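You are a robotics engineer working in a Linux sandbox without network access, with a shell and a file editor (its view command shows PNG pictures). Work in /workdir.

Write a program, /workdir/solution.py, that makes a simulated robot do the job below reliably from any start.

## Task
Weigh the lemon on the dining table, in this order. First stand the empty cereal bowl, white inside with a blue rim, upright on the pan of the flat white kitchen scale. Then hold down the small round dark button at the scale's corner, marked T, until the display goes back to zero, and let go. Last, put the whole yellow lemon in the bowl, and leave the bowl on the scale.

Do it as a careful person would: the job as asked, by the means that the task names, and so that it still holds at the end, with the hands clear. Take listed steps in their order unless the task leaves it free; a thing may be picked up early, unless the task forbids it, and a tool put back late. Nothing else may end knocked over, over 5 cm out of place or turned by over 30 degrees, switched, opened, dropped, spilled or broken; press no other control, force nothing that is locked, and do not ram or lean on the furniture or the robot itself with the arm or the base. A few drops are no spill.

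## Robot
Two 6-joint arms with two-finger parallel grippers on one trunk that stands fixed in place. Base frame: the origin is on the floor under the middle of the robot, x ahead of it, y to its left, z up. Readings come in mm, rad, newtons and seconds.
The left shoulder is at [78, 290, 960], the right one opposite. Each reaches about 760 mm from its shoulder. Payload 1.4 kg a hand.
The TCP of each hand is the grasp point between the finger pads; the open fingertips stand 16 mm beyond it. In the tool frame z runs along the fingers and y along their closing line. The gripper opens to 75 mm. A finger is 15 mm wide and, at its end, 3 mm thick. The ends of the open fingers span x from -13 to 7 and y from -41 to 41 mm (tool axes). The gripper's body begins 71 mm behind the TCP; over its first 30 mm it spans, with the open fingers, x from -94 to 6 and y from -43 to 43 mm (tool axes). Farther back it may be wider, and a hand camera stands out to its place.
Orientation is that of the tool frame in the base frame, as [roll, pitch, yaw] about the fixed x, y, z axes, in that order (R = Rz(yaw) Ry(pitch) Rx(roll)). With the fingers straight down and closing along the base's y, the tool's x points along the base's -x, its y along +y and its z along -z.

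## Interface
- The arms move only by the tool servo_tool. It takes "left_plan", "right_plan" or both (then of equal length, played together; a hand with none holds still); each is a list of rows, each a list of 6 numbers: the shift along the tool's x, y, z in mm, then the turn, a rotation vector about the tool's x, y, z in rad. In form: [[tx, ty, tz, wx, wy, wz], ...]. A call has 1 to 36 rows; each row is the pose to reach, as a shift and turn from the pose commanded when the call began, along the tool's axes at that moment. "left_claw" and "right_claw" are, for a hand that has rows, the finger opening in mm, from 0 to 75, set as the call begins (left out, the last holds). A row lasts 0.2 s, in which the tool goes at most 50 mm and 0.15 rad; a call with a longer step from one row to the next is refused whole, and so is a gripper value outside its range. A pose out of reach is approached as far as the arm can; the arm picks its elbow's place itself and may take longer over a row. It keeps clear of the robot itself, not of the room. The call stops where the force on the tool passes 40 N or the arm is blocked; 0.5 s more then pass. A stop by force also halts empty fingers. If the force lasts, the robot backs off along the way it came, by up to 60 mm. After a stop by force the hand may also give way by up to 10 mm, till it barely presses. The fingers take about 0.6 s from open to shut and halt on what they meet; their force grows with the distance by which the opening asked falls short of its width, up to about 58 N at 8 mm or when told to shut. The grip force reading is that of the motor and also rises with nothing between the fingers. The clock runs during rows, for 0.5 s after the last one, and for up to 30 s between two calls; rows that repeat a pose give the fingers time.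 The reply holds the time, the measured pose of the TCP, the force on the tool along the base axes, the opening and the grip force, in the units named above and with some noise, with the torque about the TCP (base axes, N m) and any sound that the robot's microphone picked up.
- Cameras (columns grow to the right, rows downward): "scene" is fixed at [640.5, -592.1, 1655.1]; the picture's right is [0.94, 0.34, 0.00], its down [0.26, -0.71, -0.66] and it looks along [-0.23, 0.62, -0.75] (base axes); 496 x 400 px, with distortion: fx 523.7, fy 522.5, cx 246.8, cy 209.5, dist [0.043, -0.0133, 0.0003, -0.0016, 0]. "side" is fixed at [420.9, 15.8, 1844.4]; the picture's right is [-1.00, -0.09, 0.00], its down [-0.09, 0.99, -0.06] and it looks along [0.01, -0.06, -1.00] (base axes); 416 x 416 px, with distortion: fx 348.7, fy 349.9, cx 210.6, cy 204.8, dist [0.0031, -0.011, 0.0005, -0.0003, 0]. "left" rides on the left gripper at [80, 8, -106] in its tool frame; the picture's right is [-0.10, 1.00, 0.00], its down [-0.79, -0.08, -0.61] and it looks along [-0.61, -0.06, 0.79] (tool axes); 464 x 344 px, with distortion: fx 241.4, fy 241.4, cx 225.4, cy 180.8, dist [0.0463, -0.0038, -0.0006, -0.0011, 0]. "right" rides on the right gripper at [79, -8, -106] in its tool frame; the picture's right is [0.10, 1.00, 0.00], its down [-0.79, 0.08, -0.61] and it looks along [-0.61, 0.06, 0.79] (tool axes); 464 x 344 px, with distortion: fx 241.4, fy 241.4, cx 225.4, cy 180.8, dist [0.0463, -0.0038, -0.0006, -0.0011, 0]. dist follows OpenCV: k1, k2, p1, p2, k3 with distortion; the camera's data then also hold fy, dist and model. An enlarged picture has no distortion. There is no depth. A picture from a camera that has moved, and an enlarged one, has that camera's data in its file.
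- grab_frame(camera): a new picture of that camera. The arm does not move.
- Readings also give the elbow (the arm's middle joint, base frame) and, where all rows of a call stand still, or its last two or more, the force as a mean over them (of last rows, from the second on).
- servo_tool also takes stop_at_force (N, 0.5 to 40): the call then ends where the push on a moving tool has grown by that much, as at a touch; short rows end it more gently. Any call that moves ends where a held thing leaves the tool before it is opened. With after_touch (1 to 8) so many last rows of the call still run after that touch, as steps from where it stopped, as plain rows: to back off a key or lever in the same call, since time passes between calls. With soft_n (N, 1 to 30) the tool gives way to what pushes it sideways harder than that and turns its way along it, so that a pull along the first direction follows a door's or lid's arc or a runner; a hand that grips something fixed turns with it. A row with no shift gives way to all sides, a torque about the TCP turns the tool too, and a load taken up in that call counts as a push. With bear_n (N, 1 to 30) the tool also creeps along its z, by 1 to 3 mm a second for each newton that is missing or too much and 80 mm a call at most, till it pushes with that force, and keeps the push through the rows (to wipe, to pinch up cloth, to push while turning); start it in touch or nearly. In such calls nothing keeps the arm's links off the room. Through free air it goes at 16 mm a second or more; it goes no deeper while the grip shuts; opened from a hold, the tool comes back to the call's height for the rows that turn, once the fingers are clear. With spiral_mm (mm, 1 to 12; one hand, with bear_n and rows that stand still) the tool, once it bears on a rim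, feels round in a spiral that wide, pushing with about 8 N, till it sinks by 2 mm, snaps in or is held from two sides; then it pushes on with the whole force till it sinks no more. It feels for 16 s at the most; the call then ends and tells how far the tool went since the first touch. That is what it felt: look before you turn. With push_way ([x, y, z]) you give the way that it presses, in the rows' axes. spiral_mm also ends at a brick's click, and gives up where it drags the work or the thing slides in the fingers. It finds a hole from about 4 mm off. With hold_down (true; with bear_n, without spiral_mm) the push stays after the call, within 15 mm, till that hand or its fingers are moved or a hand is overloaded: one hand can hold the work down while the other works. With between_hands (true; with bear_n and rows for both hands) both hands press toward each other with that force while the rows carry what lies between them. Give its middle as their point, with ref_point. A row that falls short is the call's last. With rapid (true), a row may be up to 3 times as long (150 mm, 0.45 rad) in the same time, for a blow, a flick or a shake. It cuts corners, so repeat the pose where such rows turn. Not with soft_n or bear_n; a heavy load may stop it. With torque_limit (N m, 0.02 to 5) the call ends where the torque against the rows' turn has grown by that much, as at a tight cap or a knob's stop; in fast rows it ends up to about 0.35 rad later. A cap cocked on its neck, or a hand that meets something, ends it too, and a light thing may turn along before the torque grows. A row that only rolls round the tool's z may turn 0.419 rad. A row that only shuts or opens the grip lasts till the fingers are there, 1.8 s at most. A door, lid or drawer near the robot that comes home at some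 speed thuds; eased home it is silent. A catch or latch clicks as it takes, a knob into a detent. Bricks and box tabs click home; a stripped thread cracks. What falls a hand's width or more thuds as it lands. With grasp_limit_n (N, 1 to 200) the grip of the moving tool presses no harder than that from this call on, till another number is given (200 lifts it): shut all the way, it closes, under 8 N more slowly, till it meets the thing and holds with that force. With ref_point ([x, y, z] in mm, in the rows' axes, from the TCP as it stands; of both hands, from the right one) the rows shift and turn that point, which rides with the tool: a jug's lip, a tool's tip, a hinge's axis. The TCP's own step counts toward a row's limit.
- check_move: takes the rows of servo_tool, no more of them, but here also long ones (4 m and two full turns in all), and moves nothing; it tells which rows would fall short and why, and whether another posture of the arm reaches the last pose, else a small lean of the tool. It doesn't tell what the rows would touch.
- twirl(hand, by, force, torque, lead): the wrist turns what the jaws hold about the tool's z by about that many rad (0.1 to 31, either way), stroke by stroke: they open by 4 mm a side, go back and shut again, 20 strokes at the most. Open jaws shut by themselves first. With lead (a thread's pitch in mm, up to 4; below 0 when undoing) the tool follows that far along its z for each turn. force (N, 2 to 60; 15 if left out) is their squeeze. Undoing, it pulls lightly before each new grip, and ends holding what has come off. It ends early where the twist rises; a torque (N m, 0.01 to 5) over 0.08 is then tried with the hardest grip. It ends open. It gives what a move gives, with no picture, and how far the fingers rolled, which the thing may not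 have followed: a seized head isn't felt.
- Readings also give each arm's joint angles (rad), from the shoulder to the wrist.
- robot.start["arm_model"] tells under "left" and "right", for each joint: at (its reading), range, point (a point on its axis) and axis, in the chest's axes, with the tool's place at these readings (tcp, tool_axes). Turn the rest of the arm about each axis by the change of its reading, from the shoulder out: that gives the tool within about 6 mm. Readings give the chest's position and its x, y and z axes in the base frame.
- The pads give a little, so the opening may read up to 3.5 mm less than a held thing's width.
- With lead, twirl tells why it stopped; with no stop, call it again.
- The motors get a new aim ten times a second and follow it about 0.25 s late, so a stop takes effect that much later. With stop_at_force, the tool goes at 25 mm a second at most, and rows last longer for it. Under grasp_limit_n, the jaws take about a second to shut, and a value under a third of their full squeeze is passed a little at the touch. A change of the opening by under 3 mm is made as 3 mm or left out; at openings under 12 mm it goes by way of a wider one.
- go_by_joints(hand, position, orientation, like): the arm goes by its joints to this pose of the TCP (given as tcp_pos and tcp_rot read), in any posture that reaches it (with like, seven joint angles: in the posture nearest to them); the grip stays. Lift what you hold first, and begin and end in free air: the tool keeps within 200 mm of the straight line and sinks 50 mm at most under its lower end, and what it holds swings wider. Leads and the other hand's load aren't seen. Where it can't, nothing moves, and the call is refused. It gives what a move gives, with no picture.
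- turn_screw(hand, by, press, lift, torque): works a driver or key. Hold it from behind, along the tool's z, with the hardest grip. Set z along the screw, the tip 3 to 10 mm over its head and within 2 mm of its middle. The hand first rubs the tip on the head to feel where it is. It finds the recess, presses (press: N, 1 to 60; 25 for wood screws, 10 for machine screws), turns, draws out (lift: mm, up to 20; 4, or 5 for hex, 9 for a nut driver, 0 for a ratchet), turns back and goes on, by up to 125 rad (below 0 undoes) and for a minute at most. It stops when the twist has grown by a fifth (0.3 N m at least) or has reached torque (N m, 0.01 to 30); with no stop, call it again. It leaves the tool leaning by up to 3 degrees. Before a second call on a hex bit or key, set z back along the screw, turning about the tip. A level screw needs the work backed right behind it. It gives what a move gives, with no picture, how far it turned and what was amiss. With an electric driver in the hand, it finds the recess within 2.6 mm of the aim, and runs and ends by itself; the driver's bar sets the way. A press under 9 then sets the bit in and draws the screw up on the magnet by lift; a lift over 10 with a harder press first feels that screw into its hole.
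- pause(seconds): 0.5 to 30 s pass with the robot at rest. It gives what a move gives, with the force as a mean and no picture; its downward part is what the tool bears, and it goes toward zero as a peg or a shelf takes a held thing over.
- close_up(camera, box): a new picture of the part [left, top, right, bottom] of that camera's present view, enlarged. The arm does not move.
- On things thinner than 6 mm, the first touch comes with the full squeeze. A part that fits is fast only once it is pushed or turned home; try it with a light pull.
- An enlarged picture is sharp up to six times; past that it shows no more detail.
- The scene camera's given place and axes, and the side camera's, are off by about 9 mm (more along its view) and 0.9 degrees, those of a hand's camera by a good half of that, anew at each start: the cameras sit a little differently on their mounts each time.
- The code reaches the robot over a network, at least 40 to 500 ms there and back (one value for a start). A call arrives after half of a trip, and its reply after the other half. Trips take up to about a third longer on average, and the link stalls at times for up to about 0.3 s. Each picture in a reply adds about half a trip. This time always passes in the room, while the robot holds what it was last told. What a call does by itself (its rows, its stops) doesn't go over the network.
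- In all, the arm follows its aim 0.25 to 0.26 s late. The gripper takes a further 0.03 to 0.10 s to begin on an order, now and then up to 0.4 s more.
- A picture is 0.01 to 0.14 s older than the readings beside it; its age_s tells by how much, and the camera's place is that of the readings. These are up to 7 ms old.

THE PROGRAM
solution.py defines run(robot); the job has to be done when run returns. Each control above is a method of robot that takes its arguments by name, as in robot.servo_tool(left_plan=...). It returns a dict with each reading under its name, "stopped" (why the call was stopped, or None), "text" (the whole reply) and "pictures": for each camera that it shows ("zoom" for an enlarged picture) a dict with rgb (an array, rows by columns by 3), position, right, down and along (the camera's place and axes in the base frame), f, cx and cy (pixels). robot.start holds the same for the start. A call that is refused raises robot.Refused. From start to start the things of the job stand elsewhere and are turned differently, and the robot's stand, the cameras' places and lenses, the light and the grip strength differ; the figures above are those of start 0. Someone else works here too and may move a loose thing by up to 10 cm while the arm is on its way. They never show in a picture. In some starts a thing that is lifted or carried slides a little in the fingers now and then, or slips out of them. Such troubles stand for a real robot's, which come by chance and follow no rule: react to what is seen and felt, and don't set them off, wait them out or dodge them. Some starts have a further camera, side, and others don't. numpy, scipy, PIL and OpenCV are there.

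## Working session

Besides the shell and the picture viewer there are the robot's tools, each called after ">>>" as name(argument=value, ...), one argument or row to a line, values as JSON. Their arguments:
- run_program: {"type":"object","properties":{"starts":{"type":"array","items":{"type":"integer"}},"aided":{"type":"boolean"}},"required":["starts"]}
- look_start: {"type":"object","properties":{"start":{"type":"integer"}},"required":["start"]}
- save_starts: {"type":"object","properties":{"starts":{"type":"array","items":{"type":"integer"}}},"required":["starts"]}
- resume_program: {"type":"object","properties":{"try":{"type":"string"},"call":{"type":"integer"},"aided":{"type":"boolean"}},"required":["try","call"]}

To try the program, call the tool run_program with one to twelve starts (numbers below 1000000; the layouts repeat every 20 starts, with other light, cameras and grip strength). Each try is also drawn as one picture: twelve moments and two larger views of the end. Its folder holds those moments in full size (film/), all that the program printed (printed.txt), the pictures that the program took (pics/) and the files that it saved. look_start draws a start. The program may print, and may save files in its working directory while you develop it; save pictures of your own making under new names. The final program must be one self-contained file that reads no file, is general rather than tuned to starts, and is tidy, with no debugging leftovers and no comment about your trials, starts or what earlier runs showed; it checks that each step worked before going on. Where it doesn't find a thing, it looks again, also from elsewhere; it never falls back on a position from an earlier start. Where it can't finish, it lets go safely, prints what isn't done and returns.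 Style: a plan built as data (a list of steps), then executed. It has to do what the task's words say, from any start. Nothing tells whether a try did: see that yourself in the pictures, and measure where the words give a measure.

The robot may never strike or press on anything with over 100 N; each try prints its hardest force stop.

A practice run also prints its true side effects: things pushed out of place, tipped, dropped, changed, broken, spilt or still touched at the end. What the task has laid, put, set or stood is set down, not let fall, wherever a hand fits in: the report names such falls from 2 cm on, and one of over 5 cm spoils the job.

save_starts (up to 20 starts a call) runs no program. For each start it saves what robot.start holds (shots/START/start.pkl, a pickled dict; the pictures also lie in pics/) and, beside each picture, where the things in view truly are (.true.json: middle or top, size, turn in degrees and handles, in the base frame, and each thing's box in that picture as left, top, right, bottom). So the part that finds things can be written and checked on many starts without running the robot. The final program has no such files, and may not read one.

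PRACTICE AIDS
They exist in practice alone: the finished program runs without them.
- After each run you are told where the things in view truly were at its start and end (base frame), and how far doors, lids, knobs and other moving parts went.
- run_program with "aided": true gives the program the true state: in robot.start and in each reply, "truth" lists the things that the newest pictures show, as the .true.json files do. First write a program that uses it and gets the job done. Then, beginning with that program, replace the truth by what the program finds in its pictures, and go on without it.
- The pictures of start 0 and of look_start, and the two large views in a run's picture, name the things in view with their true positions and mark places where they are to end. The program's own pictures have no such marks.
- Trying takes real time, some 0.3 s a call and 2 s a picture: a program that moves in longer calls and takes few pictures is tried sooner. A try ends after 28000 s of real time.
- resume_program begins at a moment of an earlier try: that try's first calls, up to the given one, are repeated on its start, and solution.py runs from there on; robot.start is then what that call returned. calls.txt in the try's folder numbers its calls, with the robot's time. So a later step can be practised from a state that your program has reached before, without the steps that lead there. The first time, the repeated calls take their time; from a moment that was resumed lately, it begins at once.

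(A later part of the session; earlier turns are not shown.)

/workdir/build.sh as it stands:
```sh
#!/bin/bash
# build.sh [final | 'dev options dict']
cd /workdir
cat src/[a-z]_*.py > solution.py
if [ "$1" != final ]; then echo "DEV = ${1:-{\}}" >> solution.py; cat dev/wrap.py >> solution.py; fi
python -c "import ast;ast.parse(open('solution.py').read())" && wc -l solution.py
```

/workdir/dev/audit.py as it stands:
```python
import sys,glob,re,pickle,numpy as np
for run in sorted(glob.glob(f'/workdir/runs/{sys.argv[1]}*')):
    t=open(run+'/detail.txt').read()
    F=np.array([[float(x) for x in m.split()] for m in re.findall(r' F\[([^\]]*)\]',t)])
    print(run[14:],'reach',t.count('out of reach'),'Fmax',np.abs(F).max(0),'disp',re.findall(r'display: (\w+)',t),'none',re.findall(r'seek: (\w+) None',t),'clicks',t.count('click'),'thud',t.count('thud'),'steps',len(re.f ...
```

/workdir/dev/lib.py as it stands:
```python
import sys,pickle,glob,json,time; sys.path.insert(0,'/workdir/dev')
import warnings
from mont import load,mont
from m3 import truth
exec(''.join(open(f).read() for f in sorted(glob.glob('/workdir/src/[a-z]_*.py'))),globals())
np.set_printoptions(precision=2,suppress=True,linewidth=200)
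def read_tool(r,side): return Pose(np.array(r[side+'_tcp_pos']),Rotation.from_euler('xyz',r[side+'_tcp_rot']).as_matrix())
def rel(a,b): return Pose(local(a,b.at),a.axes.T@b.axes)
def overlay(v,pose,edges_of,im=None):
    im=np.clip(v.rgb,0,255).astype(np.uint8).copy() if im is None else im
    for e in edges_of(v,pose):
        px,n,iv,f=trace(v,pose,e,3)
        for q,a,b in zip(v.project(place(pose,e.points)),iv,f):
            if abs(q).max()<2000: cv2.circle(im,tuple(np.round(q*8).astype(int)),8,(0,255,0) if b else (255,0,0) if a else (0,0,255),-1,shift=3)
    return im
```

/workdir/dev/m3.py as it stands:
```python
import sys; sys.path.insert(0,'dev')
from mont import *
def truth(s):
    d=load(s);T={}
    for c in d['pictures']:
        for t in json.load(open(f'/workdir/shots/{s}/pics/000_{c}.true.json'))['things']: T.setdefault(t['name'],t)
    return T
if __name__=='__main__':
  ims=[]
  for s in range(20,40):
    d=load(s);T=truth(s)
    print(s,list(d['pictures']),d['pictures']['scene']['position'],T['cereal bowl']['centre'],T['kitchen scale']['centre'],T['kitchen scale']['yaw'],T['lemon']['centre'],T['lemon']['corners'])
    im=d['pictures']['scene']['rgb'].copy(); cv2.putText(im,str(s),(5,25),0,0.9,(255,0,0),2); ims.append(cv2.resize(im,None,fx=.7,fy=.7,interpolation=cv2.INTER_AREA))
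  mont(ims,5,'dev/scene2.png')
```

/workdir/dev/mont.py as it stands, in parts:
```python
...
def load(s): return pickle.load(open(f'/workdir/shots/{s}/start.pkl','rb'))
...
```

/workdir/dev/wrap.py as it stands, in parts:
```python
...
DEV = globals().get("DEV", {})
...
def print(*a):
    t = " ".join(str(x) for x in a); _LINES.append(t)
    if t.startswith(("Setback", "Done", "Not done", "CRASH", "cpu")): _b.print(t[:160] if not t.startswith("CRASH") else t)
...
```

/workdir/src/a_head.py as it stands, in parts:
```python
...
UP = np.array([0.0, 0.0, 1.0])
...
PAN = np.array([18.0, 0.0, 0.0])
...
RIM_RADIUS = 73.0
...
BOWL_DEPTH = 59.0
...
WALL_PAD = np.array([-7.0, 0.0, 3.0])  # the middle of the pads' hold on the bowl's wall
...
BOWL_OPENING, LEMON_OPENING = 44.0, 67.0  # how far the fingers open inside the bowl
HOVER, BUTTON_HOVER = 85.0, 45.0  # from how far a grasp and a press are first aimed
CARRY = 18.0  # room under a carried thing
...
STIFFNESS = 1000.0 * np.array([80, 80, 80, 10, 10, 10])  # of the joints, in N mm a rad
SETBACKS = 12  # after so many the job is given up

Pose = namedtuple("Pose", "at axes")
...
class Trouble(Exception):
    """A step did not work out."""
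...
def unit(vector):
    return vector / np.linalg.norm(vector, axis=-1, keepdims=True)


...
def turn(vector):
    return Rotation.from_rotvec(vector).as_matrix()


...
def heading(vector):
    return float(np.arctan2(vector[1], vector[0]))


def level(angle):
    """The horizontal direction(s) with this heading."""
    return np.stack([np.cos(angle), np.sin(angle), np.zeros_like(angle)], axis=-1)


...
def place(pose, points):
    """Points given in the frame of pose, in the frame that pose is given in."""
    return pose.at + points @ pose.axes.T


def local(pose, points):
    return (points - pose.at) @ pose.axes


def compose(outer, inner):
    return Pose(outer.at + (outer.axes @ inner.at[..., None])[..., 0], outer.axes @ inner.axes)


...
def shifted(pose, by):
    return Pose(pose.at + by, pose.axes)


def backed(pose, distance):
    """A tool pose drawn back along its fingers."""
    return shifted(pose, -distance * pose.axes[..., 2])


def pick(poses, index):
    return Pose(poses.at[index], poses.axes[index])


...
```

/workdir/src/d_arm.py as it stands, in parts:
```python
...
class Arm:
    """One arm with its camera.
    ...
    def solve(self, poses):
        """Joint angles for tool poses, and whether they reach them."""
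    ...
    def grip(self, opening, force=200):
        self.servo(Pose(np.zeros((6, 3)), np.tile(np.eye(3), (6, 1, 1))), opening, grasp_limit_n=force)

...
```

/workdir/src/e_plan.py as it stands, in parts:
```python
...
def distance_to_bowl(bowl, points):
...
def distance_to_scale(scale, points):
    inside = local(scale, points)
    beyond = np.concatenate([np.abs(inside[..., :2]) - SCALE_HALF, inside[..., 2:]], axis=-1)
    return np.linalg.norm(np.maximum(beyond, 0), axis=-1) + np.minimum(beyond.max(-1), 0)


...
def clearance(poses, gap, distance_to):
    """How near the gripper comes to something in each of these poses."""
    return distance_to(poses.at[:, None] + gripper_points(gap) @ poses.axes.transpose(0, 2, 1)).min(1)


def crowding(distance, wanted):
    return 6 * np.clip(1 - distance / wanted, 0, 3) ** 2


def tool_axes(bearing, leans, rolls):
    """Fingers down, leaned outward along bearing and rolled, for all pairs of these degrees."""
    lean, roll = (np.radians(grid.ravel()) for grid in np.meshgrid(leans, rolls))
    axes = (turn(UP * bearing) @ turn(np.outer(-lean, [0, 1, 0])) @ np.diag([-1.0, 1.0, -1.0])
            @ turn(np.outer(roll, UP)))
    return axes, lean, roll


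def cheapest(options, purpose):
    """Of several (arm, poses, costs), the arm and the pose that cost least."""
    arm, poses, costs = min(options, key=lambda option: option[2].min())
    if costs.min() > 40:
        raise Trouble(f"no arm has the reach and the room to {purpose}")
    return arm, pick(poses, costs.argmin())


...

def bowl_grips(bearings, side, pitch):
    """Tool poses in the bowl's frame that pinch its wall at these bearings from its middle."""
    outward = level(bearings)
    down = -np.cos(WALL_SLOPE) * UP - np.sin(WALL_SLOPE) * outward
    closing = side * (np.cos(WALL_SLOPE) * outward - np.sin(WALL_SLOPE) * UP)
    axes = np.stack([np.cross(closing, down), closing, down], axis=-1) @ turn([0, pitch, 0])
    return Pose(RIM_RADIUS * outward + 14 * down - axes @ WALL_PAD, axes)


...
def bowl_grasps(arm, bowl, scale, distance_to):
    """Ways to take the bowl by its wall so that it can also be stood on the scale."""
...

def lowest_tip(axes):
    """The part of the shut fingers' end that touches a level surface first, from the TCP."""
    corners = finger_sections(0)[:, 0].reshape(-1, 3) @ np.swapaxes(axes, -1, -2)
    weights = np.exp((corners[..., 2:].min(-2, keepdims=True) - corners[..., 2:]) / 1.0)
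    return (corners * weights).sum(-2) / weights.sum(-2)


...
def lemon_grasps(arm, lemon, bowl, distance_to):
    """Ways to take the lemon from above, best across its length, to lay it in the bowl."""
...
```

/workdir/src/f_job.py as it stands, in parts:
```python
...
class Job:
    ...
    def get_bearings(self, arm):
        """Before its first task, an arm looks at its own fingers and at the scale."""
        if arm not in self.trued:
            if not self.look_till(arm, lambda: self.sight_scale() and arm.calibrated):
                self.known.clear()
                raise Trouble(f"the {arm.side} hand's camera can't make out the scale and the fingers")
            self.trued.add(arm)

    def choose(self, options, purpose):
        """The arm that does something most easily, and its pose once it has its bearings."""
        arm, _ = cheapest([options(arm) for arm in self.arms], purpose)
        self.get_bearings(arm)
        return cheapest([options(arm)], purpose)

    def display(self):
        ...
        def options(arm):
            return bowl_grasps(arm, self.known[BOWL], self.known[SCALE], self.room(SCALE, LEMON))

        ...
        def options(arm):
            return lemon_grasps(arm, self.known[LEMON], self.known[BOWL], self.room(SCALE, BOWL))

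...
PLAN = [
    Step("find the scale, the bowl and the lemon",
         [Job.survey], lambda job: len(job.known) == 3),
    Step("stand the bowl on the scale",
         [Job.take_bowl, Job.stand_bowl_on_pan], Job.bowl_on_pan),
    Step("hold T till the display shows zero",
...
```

```bash
cd /workdir/dev; cat > t_mc.py <<'E'
from lib import *
class R: pass
rng=np.random.default_rng(int(sys.argv[1]))
d=load(0);r=R();r.start=d
for it in range(150):
    arms=[Arm(r,x) for x in('left','right')]
    for a in arms: a.skew=turn(np.radians(rng.normal(0,2.5,3))); a.offset=rng.normal(0,11,3)*[1,1,.5]
    s=rng.integers(20); T=truth(s)
    sc=np.array(T['kitchen scale']['centre']); scale=Pose(sc+UP*9,np.eye(3))
    while 1:
        b=sc*[1,1,0]+[rng.uniform(-90,95),rng.uniform(-340,-175),809]; l=sc*[1,1,0]+[rng.uniform(-125,40),rng.uniform(118,285),777]
        if it%2: b=b+level(rng.uniform(0,6.3))*rng.uniform(50,100)
        else: l=l+level(rng.uniform(0,6.3))*rng.uniform(50,100)
        if distance_to_scale(scale,b*[1,1,0]+[0,0,760])>60 and distance_to_scale(scale,l*[1,1,0]+[0,0,760])>30 and min(b[0]-30,l[0])>sc[0]-125: break
    bowl=Pose(b,np.eye(3)); lemon=Pose(l,turn(UP*rng.uniform(0,3.2)))
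    goal=place(scale,PAN)+UP*59; on=Pose(goal,np.eye(3))
    worst=[0]
    def desc(opts,alt=None):
        c=min(o[2].min() for o in opts); worst[0]=max(worst[0],c)
        try: a,p=cheapest(opts,'x')
        except Trouble: return f'NONE {c:.0f}',arms[0],arms[0].tool
        q=a.solve(p)[0][0]; q2=a.solve(alt(p))[0][0]
        return f"{a.side[0]} c{c:.1f} ln{np.degrees(np.arccos(-p.axes[2,2])):.0f} e{min(q[2],q2[2]):.2f} w{max(q[3],q2[3]):.2f}",a,p
    tab=lambda P: np.minimum(P[...,2]-750,distance_to_scale(scale,P))
    B,a,pp=desc([bowl_grasps(a,bowl,scale,tab) for a in arms],lambda p:backed(p,HOVER))
    dd=lambda P:np.minimum(tab(P),distance_to_bowl(on,P))
    Lm,a,pp=desc([lemon_grasps(a,lemon,on,dd) for a in arms],lambda p:backed(p,HOVER)); cl2=clearance(pick(pp,None),75,dd)
    if worst[0]>9: print(sc[:2],'bowl',b[:2].round(),B,'| lemon',l[:2].round(),Lm,cl2.round())
E
(python t_mc.py 1 & python t_mc.py 2 & wait)
```

```text
[600.  10.] bowl [ 750. -203.] NONE 1001 | lemon [524. 269.] l c7.5 ln5 e0.97 w1.19 [11.]
[600.  10.] bowl [ 560. -309.] r c-0.3 ln19 e2.12 w0.53 | lemon [577. 133.] l c10.2 ln10 e0.76 w1.24 [7.]
[600. 110.] bowl [ 658. -242.] r c9.6 ln27 e1.24 w0.91 | lemon [522. 366.] l c3.0 ln5 e1.05 w1.13 [11.]
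[600.  10.] bowl [ 645. -193.] r c-0.3 ln19 e1.48 w0.67 | lemon [692. 169.] l c10.1 ln40 e0.57 w0.54 [11.]
[600.  60.] bowl [ 756. -251.] NONE 1003 | lemon [532. 210.] l c3.0 ln0 e1.05 w1.23 [14.]
[600. 110.] bowl [ 576. -282.] NONE 1011 | lemon [538. 365.] l c2.6 ln0 e0.97 w1.23 [14.]
[600.  60.] bowl [ 727. -131.] NONE 1500 | lemon [497. 262.] l c3.0 ln0 e1.27 w1.07 [14.]
[550.  60.] bowl [ 708. -131.] NONE 1001 | lemon [510. 337.] l c2.6 ln0 e0.93 w1.24 [14.]
[600.  10.] bowl [ 520. -227.] r c0.4 ln19 e2.04 w0.59 | lemon [637. 204.] l c10.2 ln35 e0.91 w0.55 [11.]
[600.  10.] bowl [ 634. -260.] r c-0.3 ln19 e1.54 w0.65 | lemon [552. 226.] l c9.4 ln15 e0.88 w1.02 [10.]
[600. 110.] bowl [ 589. -134.] r c9.6 ln27 e1.52 w0.85 | lemon [480. 385.] l c3.7 ln0 e1.05 w1.33 [14.]
[600. 110.] bowl [ 580. -192.] NONE 1500 | lemon [617. 383.] l c5.4 ln25 e0.94 w0.71 [11.]
[600. 110.] bowl [ 586. -132.] NONE 1001 | lemon [512. 264.] l c3.1 ln0 e1.00 w1.28 [14.]
[600.  10.] bowl [ 522. -280.] r c0.9 ln19 e2.02 w0.57 | lemon [691. 213.] l c18.6 ln40 e0.26 w0.71 [3.]
[600. 110.] bowl [666. -85.] r c15.0 ln27 e0.89 w0.92 | lemon [656. 247.] l c6.1 ln40 e1.27 w0.21 [5.]/workdir/dev/t_mc.py:23: RuntimeWarning: invalid value encountered in arccos
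  return f"{a.side[0]} c{c:.1f} ln{np.degrees(np.arccos(-p.axes[2,2])):.0f} e{min(q[2],q2[2]):.2f} w{max(q[3],q2[3]):.2f}",a,p
/workdir/dev/t_mc.py:23: RuntimeWarning: invalid value encountered in arccos
  return f"{a.side[0]} c{c:.1f} ln{np.degrees(np.arccos(-p.axes[2,2])):.0f} e{min(q[2],q2[2]):.2f} w{max(q[3],q2[3]):.2f}",a,p
```

```bash
cd /workdir/dev; grep -h "seek: bowl\|find: bowl" ../runs/01[1-5]*/detail.txt >/dev/null; for r in ../runs/01[1-5]_*; do python - $r <<'E'
import sys,re,numpy as np
t=open(sys.argv[1]+'/detail.txt').read()
for th,cut in (('bowl','== stand_bowl'),('lemon','== (?:lay|carry)_lemon')):
    p=[np.array(m.split(),float) for m in re.findall(r'(?:seek|find): %s \[([^\]]*)\]'%th,re.split(cut,t)[0])]
    if np.linalg.norm(p[-1]-p[0])>28: print(sys.argv[1][8:],th,p[0],p[-1],np.linalg.norm(p[-1]-p[0]).round())
E
done; cat > t_reach.py <<'E'
from lib import *
class R: pass
d=load(0);r=R();r.start=d; a=Arm(r,'right')
import builtins
for slope in (19,29,39):
  WALL_SLOPE=np.radians(slope)
  for pitch in (0,-10,-20,-30):
    out=[]
    for back,jmin in ((0,.5),(HOVER,.5),(0,.1),(HOVER,.1)):
        best=0
        for dist in range(600,780,5):
            bowl=Pose(np.array([78+dist,-290,809.]),np.eye(3))
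            for side in (1,-1):
                g=backed(compose(bowl,bowl_grips(np.pi+np.radians(np.arange(-80,81,10)),side,np.radians(pitch))),back)
                q,ok=a.solve(g)
                if (ok&(q[:,2]>jmin)).any(): best=dist
        out.append(best)
    print(slope,pitch,out)
E
python t_reach.py
```

```text
011_start44 bowl [ 561.9 -228.7  814.5] [ 632.4 -303.7  811.4] 103.0
011_start49 bowl [ 529.  -231.1  813. ] [ 523.5 -144.3  807.5] 87.0
011_start50 bowl [ 595.2 -152.7  812.8] [569.2 -98.6 813.9] 60.0
011_start53 bowl [ 528.8 -171.9  815.3] [ 490.7 -259.7  805.4] 96.0
012_start65 bowl [ 599.7 -151.1  813.2] [ 639.8 -206.5  807. ] 69.0
012_start66 lemon [504.1 118.4 781.3] [477.6 139.4 778.2] 34.0
012_start69 bowl [ 543.9 -211.6  815.2] [ 599.5 -206.8  807.2] 56.0
012_start72 bowl [ 541.1 -161.7  812.6] [ 586.9 -243.3  810.1] 94.0
013_start101 bowl [ 440.7 -297.1  808.5] [ 493.3 -214.1  808.7] 98.0
013_start111 bowl [ 647.3 -132.9  815.1] [ 709.6 -136.8  810.1] 63.0
014_start81 bowl [ 460.6 -284.   808.2] [ 546.8 -298.4  808.3] 87.0
014_start88 bowl [ 686.5 -164.3  844.3] [ 681.9 -169.2  809.8] 35.0
015_start82 bowl [ 616.1 -167.3  812. ] [ 569.1 -189.6  805. ] 52.0
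19 0 [660, 670, 665, 675]
19 -10 [655, 665, 660, 675]
19 -20 [665, 680, 670, 690]
19 -30 [680, 710, 685, 715]
29 0 [660, 670, 665, 675]
29 -10 [655, 665, 660, 675]
29 -20 [665, 680, 670, 690]
29 -30 [680, 710, 685, 715]
39 0 [660, 670, 665, 675]
39 -10 [655, 665, 660, 675]
39 -20 [665, 680, 670, 690]
39 -30 [680, 710, 685, 715]
```

```bash
cd /workdir/dev; sed -i 's/  WALL_SLOPE=np.radians(slope)/  bowl_grips.__globals__["WALL_SLOPE"]=np.radians(slope)/; s/for pitch in (0,-10,-20,-30)/for pitch in (0,-20,-30,-40)/' t_reach.py; python t_reach.py; sed -n '/== take_bowl/,/== touch/p' ../runs/013_start111/detail.txt | cut -c1-170
```

```text
19 0 [660, 670, 665, 675]
19 -20 [665, 680, 670, 690]
19 -30 [680, 710, 685, 715]
19 -40 [700, 745, 705, 750]
29 0 [695, 725, 705, 730]
29 -20 [700, 735, 705, 740]
29 -30 [710, 755, 715, 760]
29 -40 [725, 775, 730, 775]
39 0 [730, 775, 735, 775]
39 -20 [735, 775, 740, 775]
39 -30 [740, 775, 745, 775]
39 -40 [750, 775, 755, 775]
== take_bowl
   11 t15 r n19 d412 w52 -> [479.8   4.2 903.6] F[-7.1 -5.3 -1.1] gap 75.0 {'right_claw': 75.0}  
   12 t16 r n2 d7 w1 -> [487.6  10.9 901.9] F[-0.8 -0.9  0.2] gap 75.0   
   13 grab_frame {'camera': 'right'}
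 seek: scale [602.4  81.6 783. ] tilt 3.8 
 true_up: right skew [-2.8  2.7 -2.2] offset [ 2.7 -1.4 -6.5] mount [ 1.2  3.3 -1.6] True
   14 t20 r n15 d187 w74 -> [ 555.  -159.1  884.7] F[ 0.3  0.4 -1. ] gap 44.0 {'right_claw': 44.0}  
   15 t22 r n2 d9 w1 -> [ 552.2 -163.9  890.9] F[5.5 3.2 0.2] gap 44.0   
   16 grab_frame {'camera': 'right'}
 seek: bowl [ 650.2 -143.   810.6] tilt 1.7 
   17 t24 r n6 d57 w2 -> [ 574.7 -170.9  850.7] F[-0.6  0.   2.1] gap 44.0   
   18 t25 r n3 d14 w1 -> [ 572.7 -170.8  837.6] F[-1.2 -0.2  2. ] gap 44.0   
   19 grab_frame {'camera': 'right'}
 seek: bowl [ 708.4 -137.3  810.7] tilt 1.9 
   20 t28 r n4 d58 w0 -> [ 554.5 -176.3  881. ] F[ 3.5  1.7 -1.1] gap 44.0   
   21 t30 r n4 d59 w2 -> [ 608.4 -164.   899.8] F[-9.7 -1.9 -0.6] gap 44.0 {'right_claw': 44.0}  
   22 t31 r n3 d16 w1 -> [ 611.4 -165.8  888.9] F[0.5 0.4 1. ] gap 44.0   
   23 grab_frame {'camera': 'right'}
 seek: bowl [ 710.6 -138.5  810.6] tilt 2.0 
   24 t34 r n6 d56 w1 -> [ 628.2 -163.9  832.6] F[-6.9 -1.7  0.1] gap 44.0   
   25 grab_frame {'camera': 'right'}
 seek: bowl [ 709.6 -136.8  810.1] tilt 2.2 
   26 t35 r n2 d5 w1 -> [ 631.6 -162.6  831.1] F[-6.6 -2.2  0. ] gap 44.0   
   27 t37 r n5 d29 w0 -> [ 643.1 -159.2  803.8] F[-8.  -1.6  0.7] gap 44.0 {'stop_at_force': 30}  
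   28 t40 r n7 d0 w0 -> [ 645.7 -159.   804.1] F[-0.4  0.5  1.8] gap 5.3 {'grasp_limit_n': 58.0, 'right_claw': 0.0}  
== stand_bowl_on_pan
   29 t42 r n7 d31 w5 -> [ 646.5 -158.8  805.8] F[-5.1 -1.3 -0.6] gap 5.3   
   30 t44 r n4 d33 w1 -> [ 644.  -158.8  829.6] F[ 0.9  0.1 -4.3] gap 5.3   
   31 t45 r n2 d9 w0 -> [ 643.  -159.7  831. ] F[ 8.9  2.3 -4.9] gap 5.3   
   32 t46 r n2 d8 w1 -> [ 641.4 -160.4  837.2] F[ 7.8  2.4 -4.8] gap 5.3   
   33 grab_frame {'camera': 'right'}
 check_hold: in tool [-10.9 -63.7   9.8] [ 702.7 -135.8  843.1] tilt 2.3
   34 t50 r n13 d200 w30 -> [581.3  21.8 859.3] F[-0.1  0.3 -2.2] gap 5.3   
   35 grab_frame {'camera': 'right'}
 check_hold: in tool [-10.6 -63.4   9.7] [622.9  70.6 866.9] tilt 1.8
   36 grab_frame {'camera': 'right'}
 seek: scale [600.1  73.1 770.7] tilt 1.5 
 true_up: right skew [-3.7  3.8 -2. ] offset [ 6.5 -3.3 -8. ] mount [ 1.2  3.3 -1.6] True
   37 t52 r n5 d27 w1 -> [576.7  21.5 825.9] F[ 8.6  5.1 -2.1] gap 5.3   
   38 t54 r n2 d7 w0 -> [572.8  20.4 827. ] F[11.5  8.4 -3.5] gap 5.3   
   39 t55 r n2 d7 w0 -> [571.3  19.5 828.7] F[ 0.3  1.1 -5. ] gap 5.3   
   40 t56 r n4 d8 w1 -> [578.1  23.9 835.9] F[ 0.7 -0.6 -2.1] gap 5.2   
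   41 t58 r n5 d15 w1 -> [575.3  22.8 825.2] F[ 3.   1.5 -1.9] gap 5.2   
   42 t59 r n2 d4 w0 -> [575.6  22.6 824.7] F[-8.1 -4.5 -0.7] gap 5.2   
   43 t61 r n7 d31 w5 -> [576.3  21.6 823.5] F[4.  2.7 3. ] gap 5.2   
   44 t64 r n7 d0 w0 -> [574.6  20.9 821.3] F[0.1 0.3 1. ] gap 44.2 {'grasp_limit_n': 200, 'right_claw': 44.0}  
   45 t66 r n8 d85 w0 -> [555.1   2.1 889.6] F[ 5.6  3.5 -0.1] gap 44.2   
   46 grab_frame {'camera': 'right'}
 seek: bowl [622.1  67.4 827.3] tilt 0.3 
== touch_button
```

```bash
cd /workdir; python - <<'E'
def sub(f,a,b):
    s=open(f).read(); assert s.count(a)==1,(f,a,s.count(a)); open(f,'w').write(s.replace(a,b))
s=open('src/e_plan.py').read()
i=s.index('def bowl_grips'); j=s.index('def lowest_tip')
s=s[:i]+'''def bowl_grips(bearings, side, pitch, overlean=0.0):
    """Tool poses in the bowl's frame that pinch its wall at these bearings from its middle.

    The fingers may lean more than the wall does, to reach farther; the bowl then tips to fit.
    """
    outward = level(bearings)
    down = -np.cos(WALL_SLOPE) * UP - np.sin(WALL_SLOPE) * outward
    closing = side * (np.cos(WALL_SLOPE) * outward - np.sin(WALL_SLOPE) * UP)
    axes = np.stack([np.cross(closing, down), closing, down], axis=-1)
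    axes = axes @ turn([side * overlean, pitch, 0])
    return Pose(RIM_RADIUS * outward + 14 * down - axes @ WALL_PAD, axes)


def bowl_seat(scale):
    """Where the middle of the bowl's rim is when it stands on the pan."""
    return place(scale, PAN) + UP * BOWL_DEPTH


def bowl_drops(arm, grip, scale):
    """Poses that stand the bowl, held by this grip, on the pan.

    An arm that can't reach the pan's middle stops short of it, for the other arm to take over.
    """
    seat = bowl_seat(scale)
    bearing = arm.bearing(seat)
    spin, short = pairs(np.radians(np.arange(-80, 81, 10)), [0, 7, 14, 28, 42, 56])
    bowls = Pose(seat - np.outer(short, level(bearing)),
                 turn(np.outer(spin + bearing + np.pi - heading(grip.at), UP)))
    poses = compose(bowls, grip)
    strain = arm.strain(poses) + arm.strain(shifted(poses, UP * CARRY))
    return arm, poses, strain + short / 5 + 0.3 * np.abs(spin)


def bowl_grasps(arm, bowl, scale, distance_to):
    """Ways to take the bowl by its wall so that it can also be stood on the scale."""
    offsets = np.radians(np.arange(-80, 81, 10))
    bearings = heading(local(bowl, arm.pivots[0])) + offsets
    at, axes, costs = [], [], []
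    for side in (1, -1):
        for pitch, overlean in np.radians([(0, 0), (-10, 0), (-20, 0), (0, 10), (0, 20)]):
            grasps = compose(bowl, bowl_grips(bearings, side, pitch, overlean))
            facing = unit(bowl_seat(scale) - bowl.at) @ grasps.axes[:, :, 0].T
            at.append(grasps.at)
            axes.append(grasps.axes)
            costs.append(arm.strain(grasps) + 0.5 * arm.strain(backed(grasps, HOVER))
                         + bowl_drops(arm, bowl_grips(0.0, side, pitch), scale)[2].min()
                         + crowding(clearance(grasps, BOWL_OPENING, distance_to), 15)
                         + 2 * abs(pitch) + 25 * overlean + 0.3 * np.abs(offsets) + 0.3 * facing)
    return arm, Pose(np.concatenate(at), np.concatenate(axes)), np.concatenate(costs)


'''+s[j:]
open('src/e_plan.py','w').write(s)
sub('src/e_plan.py','''def tool_axes(bearing, leans, rolls):
    """Fingers down, leaned outward along bearing and rolled, for all pairs of these degrees."""
    lean, roll = (np.radians(grid.ravel()) for grid in np.meshgrid(leans, rolls))
''','''def pairs(firsts, seconds):
    return [grid.ravel() for grid in np.meshgrid(firsts, seconds)]


def tool_axes(bearing, leans, rolls):
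    """Fingers down, leaned outward along bearing and rolled, for all pairs of these degrees."""
    lean, roll = np.radians(pairs(leans, rolls))
''')
sub('src/e_plan.py','''    if costs.min() > 40:
''','''    if costs.min() > TOO_COSTLY:
''')
sub('src/a_head.py','''SETBACKS = 12''','''TOO_COSTLY = 40.0  # a pose that is rated worse is not tried
SETBACKS = 12''')
sub('src/f_job.py','''        arm, _ = cheapest([options(arm) for arm in self.arms], purpose)
        self.get_bearings(arm)
        return cheapest([options(arm)], purpose)
''','''        for arm in sorted(self.arms, key=lambda arm: options(arm)[2].min()):
            self.get_bearings(arm)
            option = options(arm)
            if option[2].min() <= TOO_COSTLY:
                break
        return cheapest([option], purpose)
''')
E
cd dev; sed -i 's/worst\[0\]>9/worst[0]>11/' t_mc.py; (python t_mc.py 1 & python t_mc.py 2 & wait) 2>&1 | grep -v arccos; python t_plan.py | cut -c1-90
```

```text
[600.  10.] bowl [ 522. -280.] r c0.9 ln19 e2.02 w0.57 | lemon [691. 213.] l c18.6 ln40 e0.26 w0.71 [3.]
[600. 110.] bowl [ 576. -282.] r c11.2 ln27 e1.76 w0.68 | lemon [538. 365.] l c2.6 ln0 e0.97 w1.23 [14.]
[600.  60.] bowl [ 727. -131.] r c11.2 ln29 e0.74 w0.75 | lemon [497. 262.] l c3.0 ln0 e1.27 w1.07 [14.]
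0 [618.  60.] B r c1.2 ln19 e2.00 w0.55 > r c1.5 ln19 e0.70 w0.97 0 | T r c1.0 ln15 e0.87 
1 [568.  10.] B r c-0.3 ln19 e2.35 w0.52 > r c0.0 ln19 e1.29 w0.70 0 | T r c0.7 ln10 e1.30
2 [568.  60.] B r c-0.3 ln19 e1.56 w0.68 > r c0.0 ln19 e1.06 w0.80 0 | T r c0.5 ln10 e1.14
3 [618. 110.] B l c0.3 ln19 e0.77 w0.97 > l c0.0 ln19 e1.33 w0.68 0 | T r c1.2 ln20 e0.89 
4 [568.  10.] B r c-0.3 ln19 e1.92 w0.57 > r c0.0 ln19 e1.29 w0.70 0 | T r c0.7 ln10 e1.30
5 [618. 110.] B l c4.2 ln29 e0.94 w0.61 > l c0.0 ln29 e1.61 w0.35 0 | T r c1.2 ln20 e0.89 
6 [618.  10.] B r c-0.2 ln19 e1.90 w0.58 > r c0.1 ln19 e0.99 w0.83 0 | T r c0.6 ln10 e0.92
7 [518.  10.] B r c-0.3 ln19 e1.84 w0.59 > r c0.0 ln19 e1.57 w0.58 0 | T r c0.5 ln5 e1.49 
8 [618.  60.] B r c1.1 ln19 e1.14 w0.83 > r c1.4 ln19 e0.71 w0.97 0 | T r c0.9 ln15 e0.88 
9 [518. 110.] B r c-0.3 ln19 e2.08 w0.54 > r c0.0 ln19 e1.13 w0.77 0 | T r c0.4 ln5 e1.05 
10 [568. 110.] B r c0.1 ln19 e1.59 w0.67 > r c0.4 ln19 e0.87 w0.90 0 | T r c0.8 ln15 e1.05
11 [618.  60.] B r c1.2 ln19 e1.30 w0.77 > r c1.5 ln19 e0.71 w0.97 0 | T r c0.9 ln15 e0.87
12 [618.  60.] B l c1.1 ln19 e0.65 w1.01 > l c0.0 ln19 e1.20 w0.74 0 | T r c1.0 ln15 e0.87
13 [568.  60.] B r c-0.3 ln19 e2.01 w0.55 > r c0.0 ln19 e1.06 w0.80 0 | T r c0.5 ln10 e1.1
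14 [618.  10.] B r c-0.2 ln19 e2.05 w0.54 > r c0.1 ln19 e0.99 w0.83 0 | T r c0.6 ln10 e0.9
15 [568.  60.] B r c-0.3 ln19 e2.31 w0.52 > r c0.0 ln19 e1.06 w0.80 0 | T r c0.5 ln10 e1.1
16 [568.  60.] B r c-0.3 ln19 e1.36 w0.75 > r c0.0 ln19 e1.06 w0.80 0 | T r c0.5 ln10 e1.1
17 [568.  60.] B r c-0.3 ln19 e1.75 w0.62 > r c0.0 ln19 e1.06 w0.80 0 | T r c0.5 ln10 e1.1
18 [568.  10.] B r c-0.3 ln19 e1.68 w0.64 > r c0.0 ln19 e1.29 w0.70 0 | T r c0.7 ln10 e1.3
19 [518.  60.] B r c-0.3 ln19 e1.75 w0.62 > r c0.0 ln19 e1.38 w0.66 0 | T r c0.6 ln10 e1.4
```

```bash
cd /workdir; cat >> dev/wrap.py <<'E'

if DEV.get("overlean"):
    _grips = bowl_grips
    def bowl_grips(bearings, side, pitch, overlean=None):
        return _grips(bearings, side, pitch, 0.0 if overlean is None else np.radians(DEV["overlean"]))

if DEV.get("forget"):
    def _forget(job):
        if DEV["forget"] > 0:
            DEV["forget"] -= 1; job.known.clear(); raise Trouble("dev: forget")
    PLAN[2].actions.append(_forget); PLAN[3].actions.append(_forget)
E
./build.sh "{'overlean':20,'forget':2,'noside':1}"; awk 'length>100{print FILENAME": "FNR": "length}' src/*.py; python -m pyflakes --version; python -m pycodestyle --version
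```

```text
1544 solution.py
src/c_find.py: 273: 107
src/d_arm.py: 17: 102
src/d_arm.py: 65: 101
src/d_arm.py: 110: 104
src/d_arm.py: 149: 103
src/d_arm.py: 152: 103
src/e_plan.py: 11: 110
src/e_plan.py: 38: 113
src/e_plan.py: 43: 102
src/e_plan.py: 154: 103
src/e_plan.py: 184: 102
src/f_job.py: 156: 101
src/f_job.py: 169: 103
src/f_job.py: 224: 104
src/f_job.py: 275: 101
src/f_job.py: 432: 106
python3.13: No module named pyflakes
python3.13: No module named pycodestyle
```

>>> run_program(
  starts=[85,88,93,96],
  aided=true,
)

```text
start 85: the program ran to its end; ended at 189 s after 106 calls; force stops 0; side effects: none; picture: runs/016_start85/film.png
truly, at the start (base frame, mm): cereal bowl middle [591.0, -145.0, 781.0], turned -64.0 degrees; kitchen scale pan top [618.0, 110.0, 768.0], turned -90.0 degrees; kitchen scale tare button middle [514.0, 55.0, 769.0], slid to -0.0 (shut 0.0, open 2.0); lemon middle [484.0, 315.0, 777.0]; kitchen scale middle [600.0, 110.0, 759.0], turned -90.0 degrees
truly, at the end (base frame, mm): cereal bowl middle [618.0, 110.0, 799.0], turned -48.0 degrees; kitchen scale pan top [618.0, 110.0, 768.0], turned -90.0 degrees; kitchen scale tare button middle [514.0, 55.0, 769.0], slid to -0.0 (shut 0.0, open 2.0); lemon middle [640.0, 106.0, 802.0]; kitchen scale middle [600.0, 110.0, 759.0], turned -90.0 degrees
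truly, parts that move: kitchen scale tare button slides from 0 (shut) to 2 (open) mm: -0 at the start, -0 to 2 on the way, -0 at the end
Setback in 'hold T till the display shows zero': dev: forget
Setback in 'put the lemon in the bowl': dev: forget
Done: the lemon is being weighed in the bowl.
cpu 9.5 calls 107

start 88: the program ran to its end; ended at 210 s after 135 calls; force stops 0; side effects: none; picture: runs/016_start88/film.png
truly, at the start (base frame, mm): cereal bowl middle [670.0, -156.0, 781.0], turned 160.0 degrees; kitchen scale pan top [618.0, 60.0, 768.0], turned -90.0 degrees; kitchen scale tare button middle [514.0, 5.0, 769.0], slid to -0.0 (shut 0.0, open 2.0); lemon middle [514.0, 337.0, 777.0]; kitchen scale middle [600.0, 60.0, 759.0], turned -90.0 degrees
truly, at the end (base frame, mm): cereal bowl middle [619.0, 63.0, 799.0], turned 163.0 degrees; kitchen scale pan top [618.0, 60.0, 768.0], turned -90.0 degrees; kitchen scale tare button middle [514.0, 5.0, 769.0], slid to -0.0 (shut 0.0, open 2.0); lemon middle [624.0, 65.0, 802.0]
truly, parts that move: kitchen scale tare button slides from 0 (shut) to 2 (open) mm: -0 at the start, -0 to 2 on the way, -0 at the end
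Setback in 'hold T till the display shows zero': dev: forget
Setback in 'put the lemon in the bowl': dev: forget
Done: the lemon is being weighed in the bowl.
cpu 16.1 calls 136

start 93: the program ran to its end; ended at 150 s after 101 calls; force stops 0; side effects: none; picture: runs/016_start93/film.png
truly, at the start (base frame, mm): cereal bowl middle [527.0, -169.0, 781.0], turned 85.0 degrees; kitchen scale pan top [568.0, 60.0, 768.0], turned -90.0 degrees; kitchen scale tare button middle [464.0, 5.0, 769.0], slid to -0.0 (shut 0.0, open 2.0); lemon middle [447.0, 187.0, 777.0]; kitchen scale middle [550.0, 60.0, 759.0], turned -90.0 degrees
truly, at the end (base frame, mm): cereal bowl middle [562.0, 58.0, 799.0], turned 111.0 degrees; kitchen scale pan top [568.0, 60.0, 768.0], turned -90.0 degrees; kitchen scale tare button middle [464.0, 5.0, 769.0], slid to -0.0 (shut 0.0, open 2.0); lemon middle [567.0, 51.0, 802.0]; slate mat middle [657.0, 426.0, 753.0], turned 178.0 degrees; kitchen scale middle [550.0, 60.0, 759.0], turned -90.0 degrees
truly, parts that move: kitchen scale tare button slides from 0 (shut) to 2 (open) mm: -0 at the start, -0 to 2 on the way, -0 at the end
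Setback in 'hold T till the display shows zero': dev: forget
Setback in 'put the lemon in the bowl': dev: forget
Done: the lemon is being weighed in the bowl.
cpu 8.5 calls 102

start 96: the program ran to its end; ended at 160 s after 100 calls; force stops 0; side effects: none; picture: runs/016_start96/film.png
truly, at the start (base frame, mm): cereal bowl middle [633.0, -125.0, 781.0], turned -93.0 degrees; kitchen scale pan top [568.0, 60.0, 768.0], turned -90.0 degrees; kitchen scale tare button middle [464.0, 5.0, 769.0], slid to -0.0 (shut 0.0, open 2.0); lemon middle [486.0, 187.0, 777.0]; kitchen scale middle [550.0, 60.0, 759.0], turned -90.0 degrees
truly, at the end (base frame, mm): cereal bowl middle [568.0, 63.0, 799.0], turned -75.0 degrees; kitchen scale pan top [568.0, 60.0, 768.0], turned -90.0 degrees; kitchen scale tare button middle [464.0, 5.0, 769.0], slid to -0.0 (shut 0.0, open 2.0); lemon middle [580.0, 60.0, 802.0]; slate mat middle [657.0, 426.0, 753.0], turned 178.0 degrees; kitchen scale middle [550.0, 60.0, 759.0], turned -90.0 degrees
truly, parts that move: kitchen scale tare button slides from 0 (shut) to 2 (open) mm: -0 at the start, -0 to 2 on the way, -0 at the end
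Setback in 'hold T till the display shows zero': dev: forget
Setback in 'put the lemon in the bowl': dev: forget
Done: the lemon is being weighed in the bowl.
cpu 9.6 calls 101
```

```bash
cd /workdir; grep -h "check_hold\|find:\|Setback\|true_up" runs/016_start88/detail.txt runs/016_start85/detail.txt runs/016_start93/detail.txt | cut -c1-150; python dev/audit.py 016; sed -n '/== take_bowl/,/== touch/p' runs/016_start93/detail.txt | cut -c1-170
```

```text
 find: scale [580.3  49.  763.8] tilt 0.8 
 find: bowl [ 651.7 -163.1  814.6] tilt 1.1 err [2.5 4.3 5.6]
 find: lemon [497.8 327.3 777.9] tilt 0.0 err [2.  0.9 0.9]
 true_up: right skew [ 0.7 -1.2  1.4] offset [-23.3 -11.    4.6] mount [-7.5  0.   0.4] True
 true_up: left skew [ 1.5  4.2 -1.5] offset [-20.3   3.   -5.9] mount [-1.5 -3.1 -2. ] True
 check_hold: in tool [ -7.6 -66.2  14.8] [ 583.2 -126.9  870.7] tilt 24.5err [-12.2   9.2  16.7]
 check_hold: in tool [ -5.4 -66.2  21.5] [608.6  33.4 855.1] tilt 3.5err [2.4 8.6 6.1]
 true_up: left skew [ 1.8  4.  -1.8] offset [-23.6  -3.4  -9.2] mount [-1.5 -3.1 -2. ] True
 true_up: left skew [ 2.5  4.9 -1.4] offset [-13.3   6.5 -10.7] mount [-1.5 -3.1 -2. ] True
 true_up: left skew [ 2.5  4.9 -1.5] offset [-12.8   6.7 -11.1] mount [-1.5 -3.1 -2. ] True
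Setback in 'hold T till the display shows zero': dev: forget
 find: scale [585.8  55.2 761.6] tilt 1.4 
 find: bowl [601.5  54.9 831.1] tilt 1.0 err [-3.3 -3.2  4.1]
 find: lemon [497.7 327.3 777.9] tilt 0.0 err [-3.1 -5.3  0.9]
 true_up: left skew [ 1.1  4.  -1.8] offset [-17.2   8.   -6.1] mount [-1.5 -3.1 -2. ] True
 check_hold: in tool [-5.1 -1.4  1.6] [492.5 350.8 776.5] tilt 2.0err [ -1.4  18.2 -10.5]
 check_hold: in tool [-5.2 -0.3  2.3] [582.   63.1 888. ] tilt 36.8err [-0.8 -1.2  7. ]
Setback in 'put the lemon in the bowl': dev: forget
 find: scale [584.2  51.2 769.8] tilt 0.5 
 find: bowl [601.2  54.6 830.6] tilt 1.3 err [-2.   0.5  3.6]
 find: lemon [585.5  33.5 779.5] tilt 0.0 err [-22.5 -22.8 -22.5]
 find: scale [583.6 105.4 755.7] tilt 0.4 
 find: bowl [ 575.4 -152.7  814.9] tilt 0.7 err [-1.6 -3.   5.9]
 find: lemon [465.3 308.3 778.5] tilt 0.0 err [-0.4 -1.   1.5]
 true_up: left skew [ 1.4  0.6 -0.6] offset [-18.9   0.5   0.4] mount [-0.3 -1.4  7. ] True
 check_hold: in tool [-11.1 -66.   14.7] [ 563.8 -141.8  865. ] tilt 22.3err [-14.1   6.   12. ]
 check_hold: in tool [-11.2 -65.5  24.8] [618.5  91.9 856.2] tilt 5.2err [-0.2  7.1  7.2]
 true_up: left skew [ 2.6  0.8 -0.5] offset [-19.7  -5.1  -2.9] mount [-0.3 -1.4  7. ] True
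 true_up: right skew [-3.6  1.3  3.6] offset [-13.5 -18.4  -5.1] mount [0.9 0.9 0.1] True
 true_up: right skew [-3.2  1.4  4. ] offset [-18.8 -13.8  -5.7] mount [0.9 0.9 0.1] True
 true_up: right skew [-2.6  1.8  4.2] offset [-18.  -14.2  -6.7] mount [0.9 0.9 0.1] True
Setback in 'hold T till the display shows zero': dev: forget
 find: scale [583.5 105.1 768.4] tilt 0.1 
 find: bowl [601.2 103.8 830.2] tilt 1.1 err [-1.4 -1.5  3.2]
 find: lemon [465.2 307.9 778.5] tilt 0.0 err [-0.5 -1.1  1.5]
 true_up: left skew [ 0.8  0.6 -0.7] offset [-19.2   1.1  -0.6] mount [-0.3 -1.4  7. ] True
 check_hold: in tool [-3.  -0.   0.8] [453.9 317.1 788.3] tilt 2.5err [-3.6  8.1  2.3]
 check_hold: in tool [-3.5  0.6  1. ] [580.4 108.4 887.1] tilt 36.3err [-5.1  3.3  5.1]
Setback in 'put the lemon in the bowl': dev: forget
 find: scale [583.6 105.3 767.8] tilt 0.0 
 find: bowl [601.2 104.1 830.1] tilt 1.1 err [-0.4 -1.3  3.1]
 find: lemon [635.4 120.6 778.8] tilt 0.0 err [ 12.   18.9 -23.2]
 find: scale [560.   51.  765.8] tilt 1.1 
 find: bowl [ 535.6 -179.4  811.2] tilt 1.1 err [ 0.2 -1.6  2.2]
 find: lemon [458.  178.1 778. ] tilt 0.0 err [ 0.1 -0.6  1. ]
 true_up: right skew [ 0.6 -2.1 -2.5] offset [12.9  4.1 -5.5] mount [0. 0. 0.] False
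 true_up: right skew [ 0.3 -2.1 -2.5] offset [ 5.8 -3.6  3.3] mount [-5.2  3.3 14.1] True
 check_hold: in tool [ -9.6 -64.8  14.4] [ 523.  -172.   861.8] tilt 21.2err [-8.4  3.7 -7.2]
 check_hold: in tool [ -9.6 -65.4  15.4] [590.2  55.9 854. ] tilt 2.2err [-3.8  3.   0. ]
 true_up: right skew [-1.  -1.8 -2.4] offset [ 9.1 -7.1  6.8] mount [-5.2  3.3 14.1] True
 true_up: right skew [ 0.3 -2.6 -2.1] offset [ 6.4 -3.1  4.9] mount [-5.2  3.3 14.1] True
 true_up: right skew [ 0.4 -2.4 -1.9] offset [ 6.9 -3.9  4.6] mount [-5.2  3.3 14.1] True
Setback in 'hold T till the display shows zero': dev: forget
 find: scale [560.   51.1 768.1] tilt 0.1 
 find: bowl [571.9  46.3 830.5] tilt 1.0 err [-0.1 -2.7  3.5]
 find: lemon [458.  177.7 778. ] tilt 0.0 err [ 0.1 -1.1  1. ]
 true_up: left skew [-2.4  4.4  5. ] offset [ 2.3  5.1 -4.1] mount [-2.5 -4.4 -5.4] True
 check_hold: in tool [-3.7  0.4  1.6] [439.  184.7 789.8] tilt 2.2err [-11.    4.7   0.8]
 check_hold: in tool [-3.4 -0.9  1.4] [557.2  51.3 883.6] tilt 25.8err [-4.8  3.2  8.6]
Setback in 'put the lemon in the bowl': dev: forget
 find: scale [560.   51.1 768. ] tilt 0.0 
 find: bowl [571.9  46.5 830.3] tilt 1.1 err [-0.1 -2.5  3.3]
 find: lemon [578.1  70.2 777.1] tilt 0.0 err [  0.9  28.2 -24.9]
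016_start85 reach 0 Fmax [12.9  7.5  7.6] disp ['weight', 'weight', 'zero'] none [] clicks 1 thud 0 steps 12 trueups 6 uncal 0
016_start88 reach 1 Fmax [10.3  6.5  9.1] disp ['weight', 'weight', 'zero'] none [] clicks 1 thud 0 steps 13 trueups 6 uncal 0
016_start93 reach 0 Fmax [12.7 10.8  9.3] disp ['weight', 'weight', 'zero'] none [] clicks 1 thud 0 steps 12 trueups 6 uncal 1
016_start96 reach 0 Fmax [8.3 7.6 9.5] disp ['weight', 'weight', 'zero'] none [] clicks 1 thud 0 steps 12 trueups 5 uncal 0
== take_bowl
   9 t13 r n18 d393 w51 -> [456.1  -3.  900.3] F[-4.  -3.8 -0.9] gap 75.2 {'right_claw': 75.0}  
   10 grab_frame {'camera': 'right'}
 seek: scale [540.   49.6 769.7] tilt 2.2 err [-19.9  -1.6   1.7]
 true_up: right skew [ 0.6 -2.1 -2.5] offset [12.9  4.1 -5.5] mount [0. 0. 0.] False
   11 t15 r n3 d53 w7 -> [425.4  18.9 923.9] F[-0.9 -0.7 -2.7] gap 75.2 {'right_claw': 75.0}  
   12 t16 r n2 d12 w1 -> [423.5  18.9 935.3] F[ 0.7  0.2 -2. ] gap 75.2   
   13 grab_frame {'camera': 'right'}
 seek: scale [567.1  59.4 759.4] tilt 0.2 err [ 7.1  8.4 -8.6]
 true_up: right skew [ 0.3 -2.1 -2.5] offset [ 5.8 -3.6  3.3] mount [-5.2  3.3 14.1] True
   14 t20 r n14 d239 w69 -> [ 410.7 -208.   886.9] F[2.4 1.9 0.8] gap 44.0 {'right_claw': 44.0}  
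   15 t22 r n4 d25 w1 -> [ 413.7 -212.8  866.3] F[0.4 0.6 2.2] gap 44.0   
   16 grab_frame {'camera': 'right'}
 seek: bowl [ 537.2 -174.6  802.4] tilt 0.6 err [ 1.8  3.2 -6.6]
   17 t24 r n7 d62 w1 -> [ 438.6 -203.2  809.8] F[-3.4 -0.7  1. ] gap 44.0   
   18 t26 r n2 d7 w1 -> [ 446.7 -201.2  814.8] F[-4.  -1.6  1. ] gap 44.0   
   19 grab_frame {'camera': 'right'}
 seek: bowl [ 536.6 -171.9  802.2] tilt 0.7 err [ 1.2  5.9 -6.8]
   20 t27 r n2 d8 w1 -> [ 447.6 -197.2  809.9] F[-1.6 -2.4  1.3] gap 44.0   
   21 t29 r n5 d29 w0 -> [ 461.7 -191.   786.9] F[-3.2 -0.8  2. ] gap 44.0 {'stop_at_force': 30}  
   22 t32 r n7 d0 w0 -> [ 456.  -192.2  780.6] F[-0.9 -0.5  1.2] gap 3.6 {'grasp_limit_n': 58.0, 'right_claw': 0.0}  
== stand_bowl_on_pan
   23 t33 r n6 d29 w5 -> [ 462.8 -189.8  786. ] F[-0.4 -0.7 -2.6] gap 3.6   
   24 t35 r n4 d44 w0 -> [ 461.9 -191.3  823.3] F[ 3.  -0.6 -7. ] gap 3.6   
   25 t36 r n2 d6 w0 -> [ 461.9 -192.1  829. ] F[-0.3 -0.3 -5.7] gap 3.6   
   26 grab_frame {'camera': 'right'}
 check_hold: in tool [ -9.6 -64.8  14.4] [ 523.  -172.   861.8] tilt 21.2err [-8.4  3.7 -7.2]
   27 t40 r n15 d220 w31 -> [535.3  13.4 842.7] F[-12.7 -10.8  -4.6] gap 3.6   
   28 grab_frame {'camera': 'right'}
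 check_hold: in tool [ -9.6 -65.4  15.4] [590.2  55.9 854. ] tilt 2.2err [-3.8  3.   0. ]
   29 grab_frame {'camera': 'right'}
 seek: scale [557.2  56.3 765.6] tilt 1.4 err [-2.8  5.3 -2.4]
 true_up: right skew [-1.  -1.8 -2.4] offset [ 9.1 -7.1  6.8] mount [-5.2  3.3 14.1] True
   30 t42 r n4 d24 w2 -> [522.6   9.1 817.5] F[ 5.3  3.3 -2.9] gap 3.6   
   31 t43 r n2 d8 w1 -> [516.7  11.8 819.1] F[ 6.1  3.7 -3.2] gap 3.6   
   32 t44 r n2 d7 w1 -> [518.3  12.3 823. ] F[ 5.8  3.9 -3.5] gap 3.6   
   33 t46 r n4 d10 w0 -> [519.9  13.2 821.4] F[ 9.1  7.6 -3.5] gap 3.6   
   34 t48 r n4 d8 w0 -> [520.9  12.  816.6] F[ 3.3  3.5 -2.1] gap 3.6   
   35 t49 r n2 d3 w1 -> [520.4  11.  816.5] F[-4.6 -4.  -2.3] gap 3.6   
   36 t50 r n6 d29 w5 -> [516.1   7.3 816.4] F[-1.3 -0.9 -0.9] gap 3.6   
   37 t53 r n7 d0 w0 -> [515.4   5.4 816.3] F[ 1.5  1.5 -0.6] gap 43.6 {'grasp_limit_n': 200, 'right_claw': 44.0}  
   38 t55 r n8 d85 w0 -> [493.5 -11.7 892.3] F[ 0.2 -0.9 -2.5] gap 43.6   
   39 grab_frame {'camera': 'right'}
 seek: bowl [572.2  46.3 827.7] tilt 0.3 err [ 0.3 -2.7  0.7]
== touch_button
```

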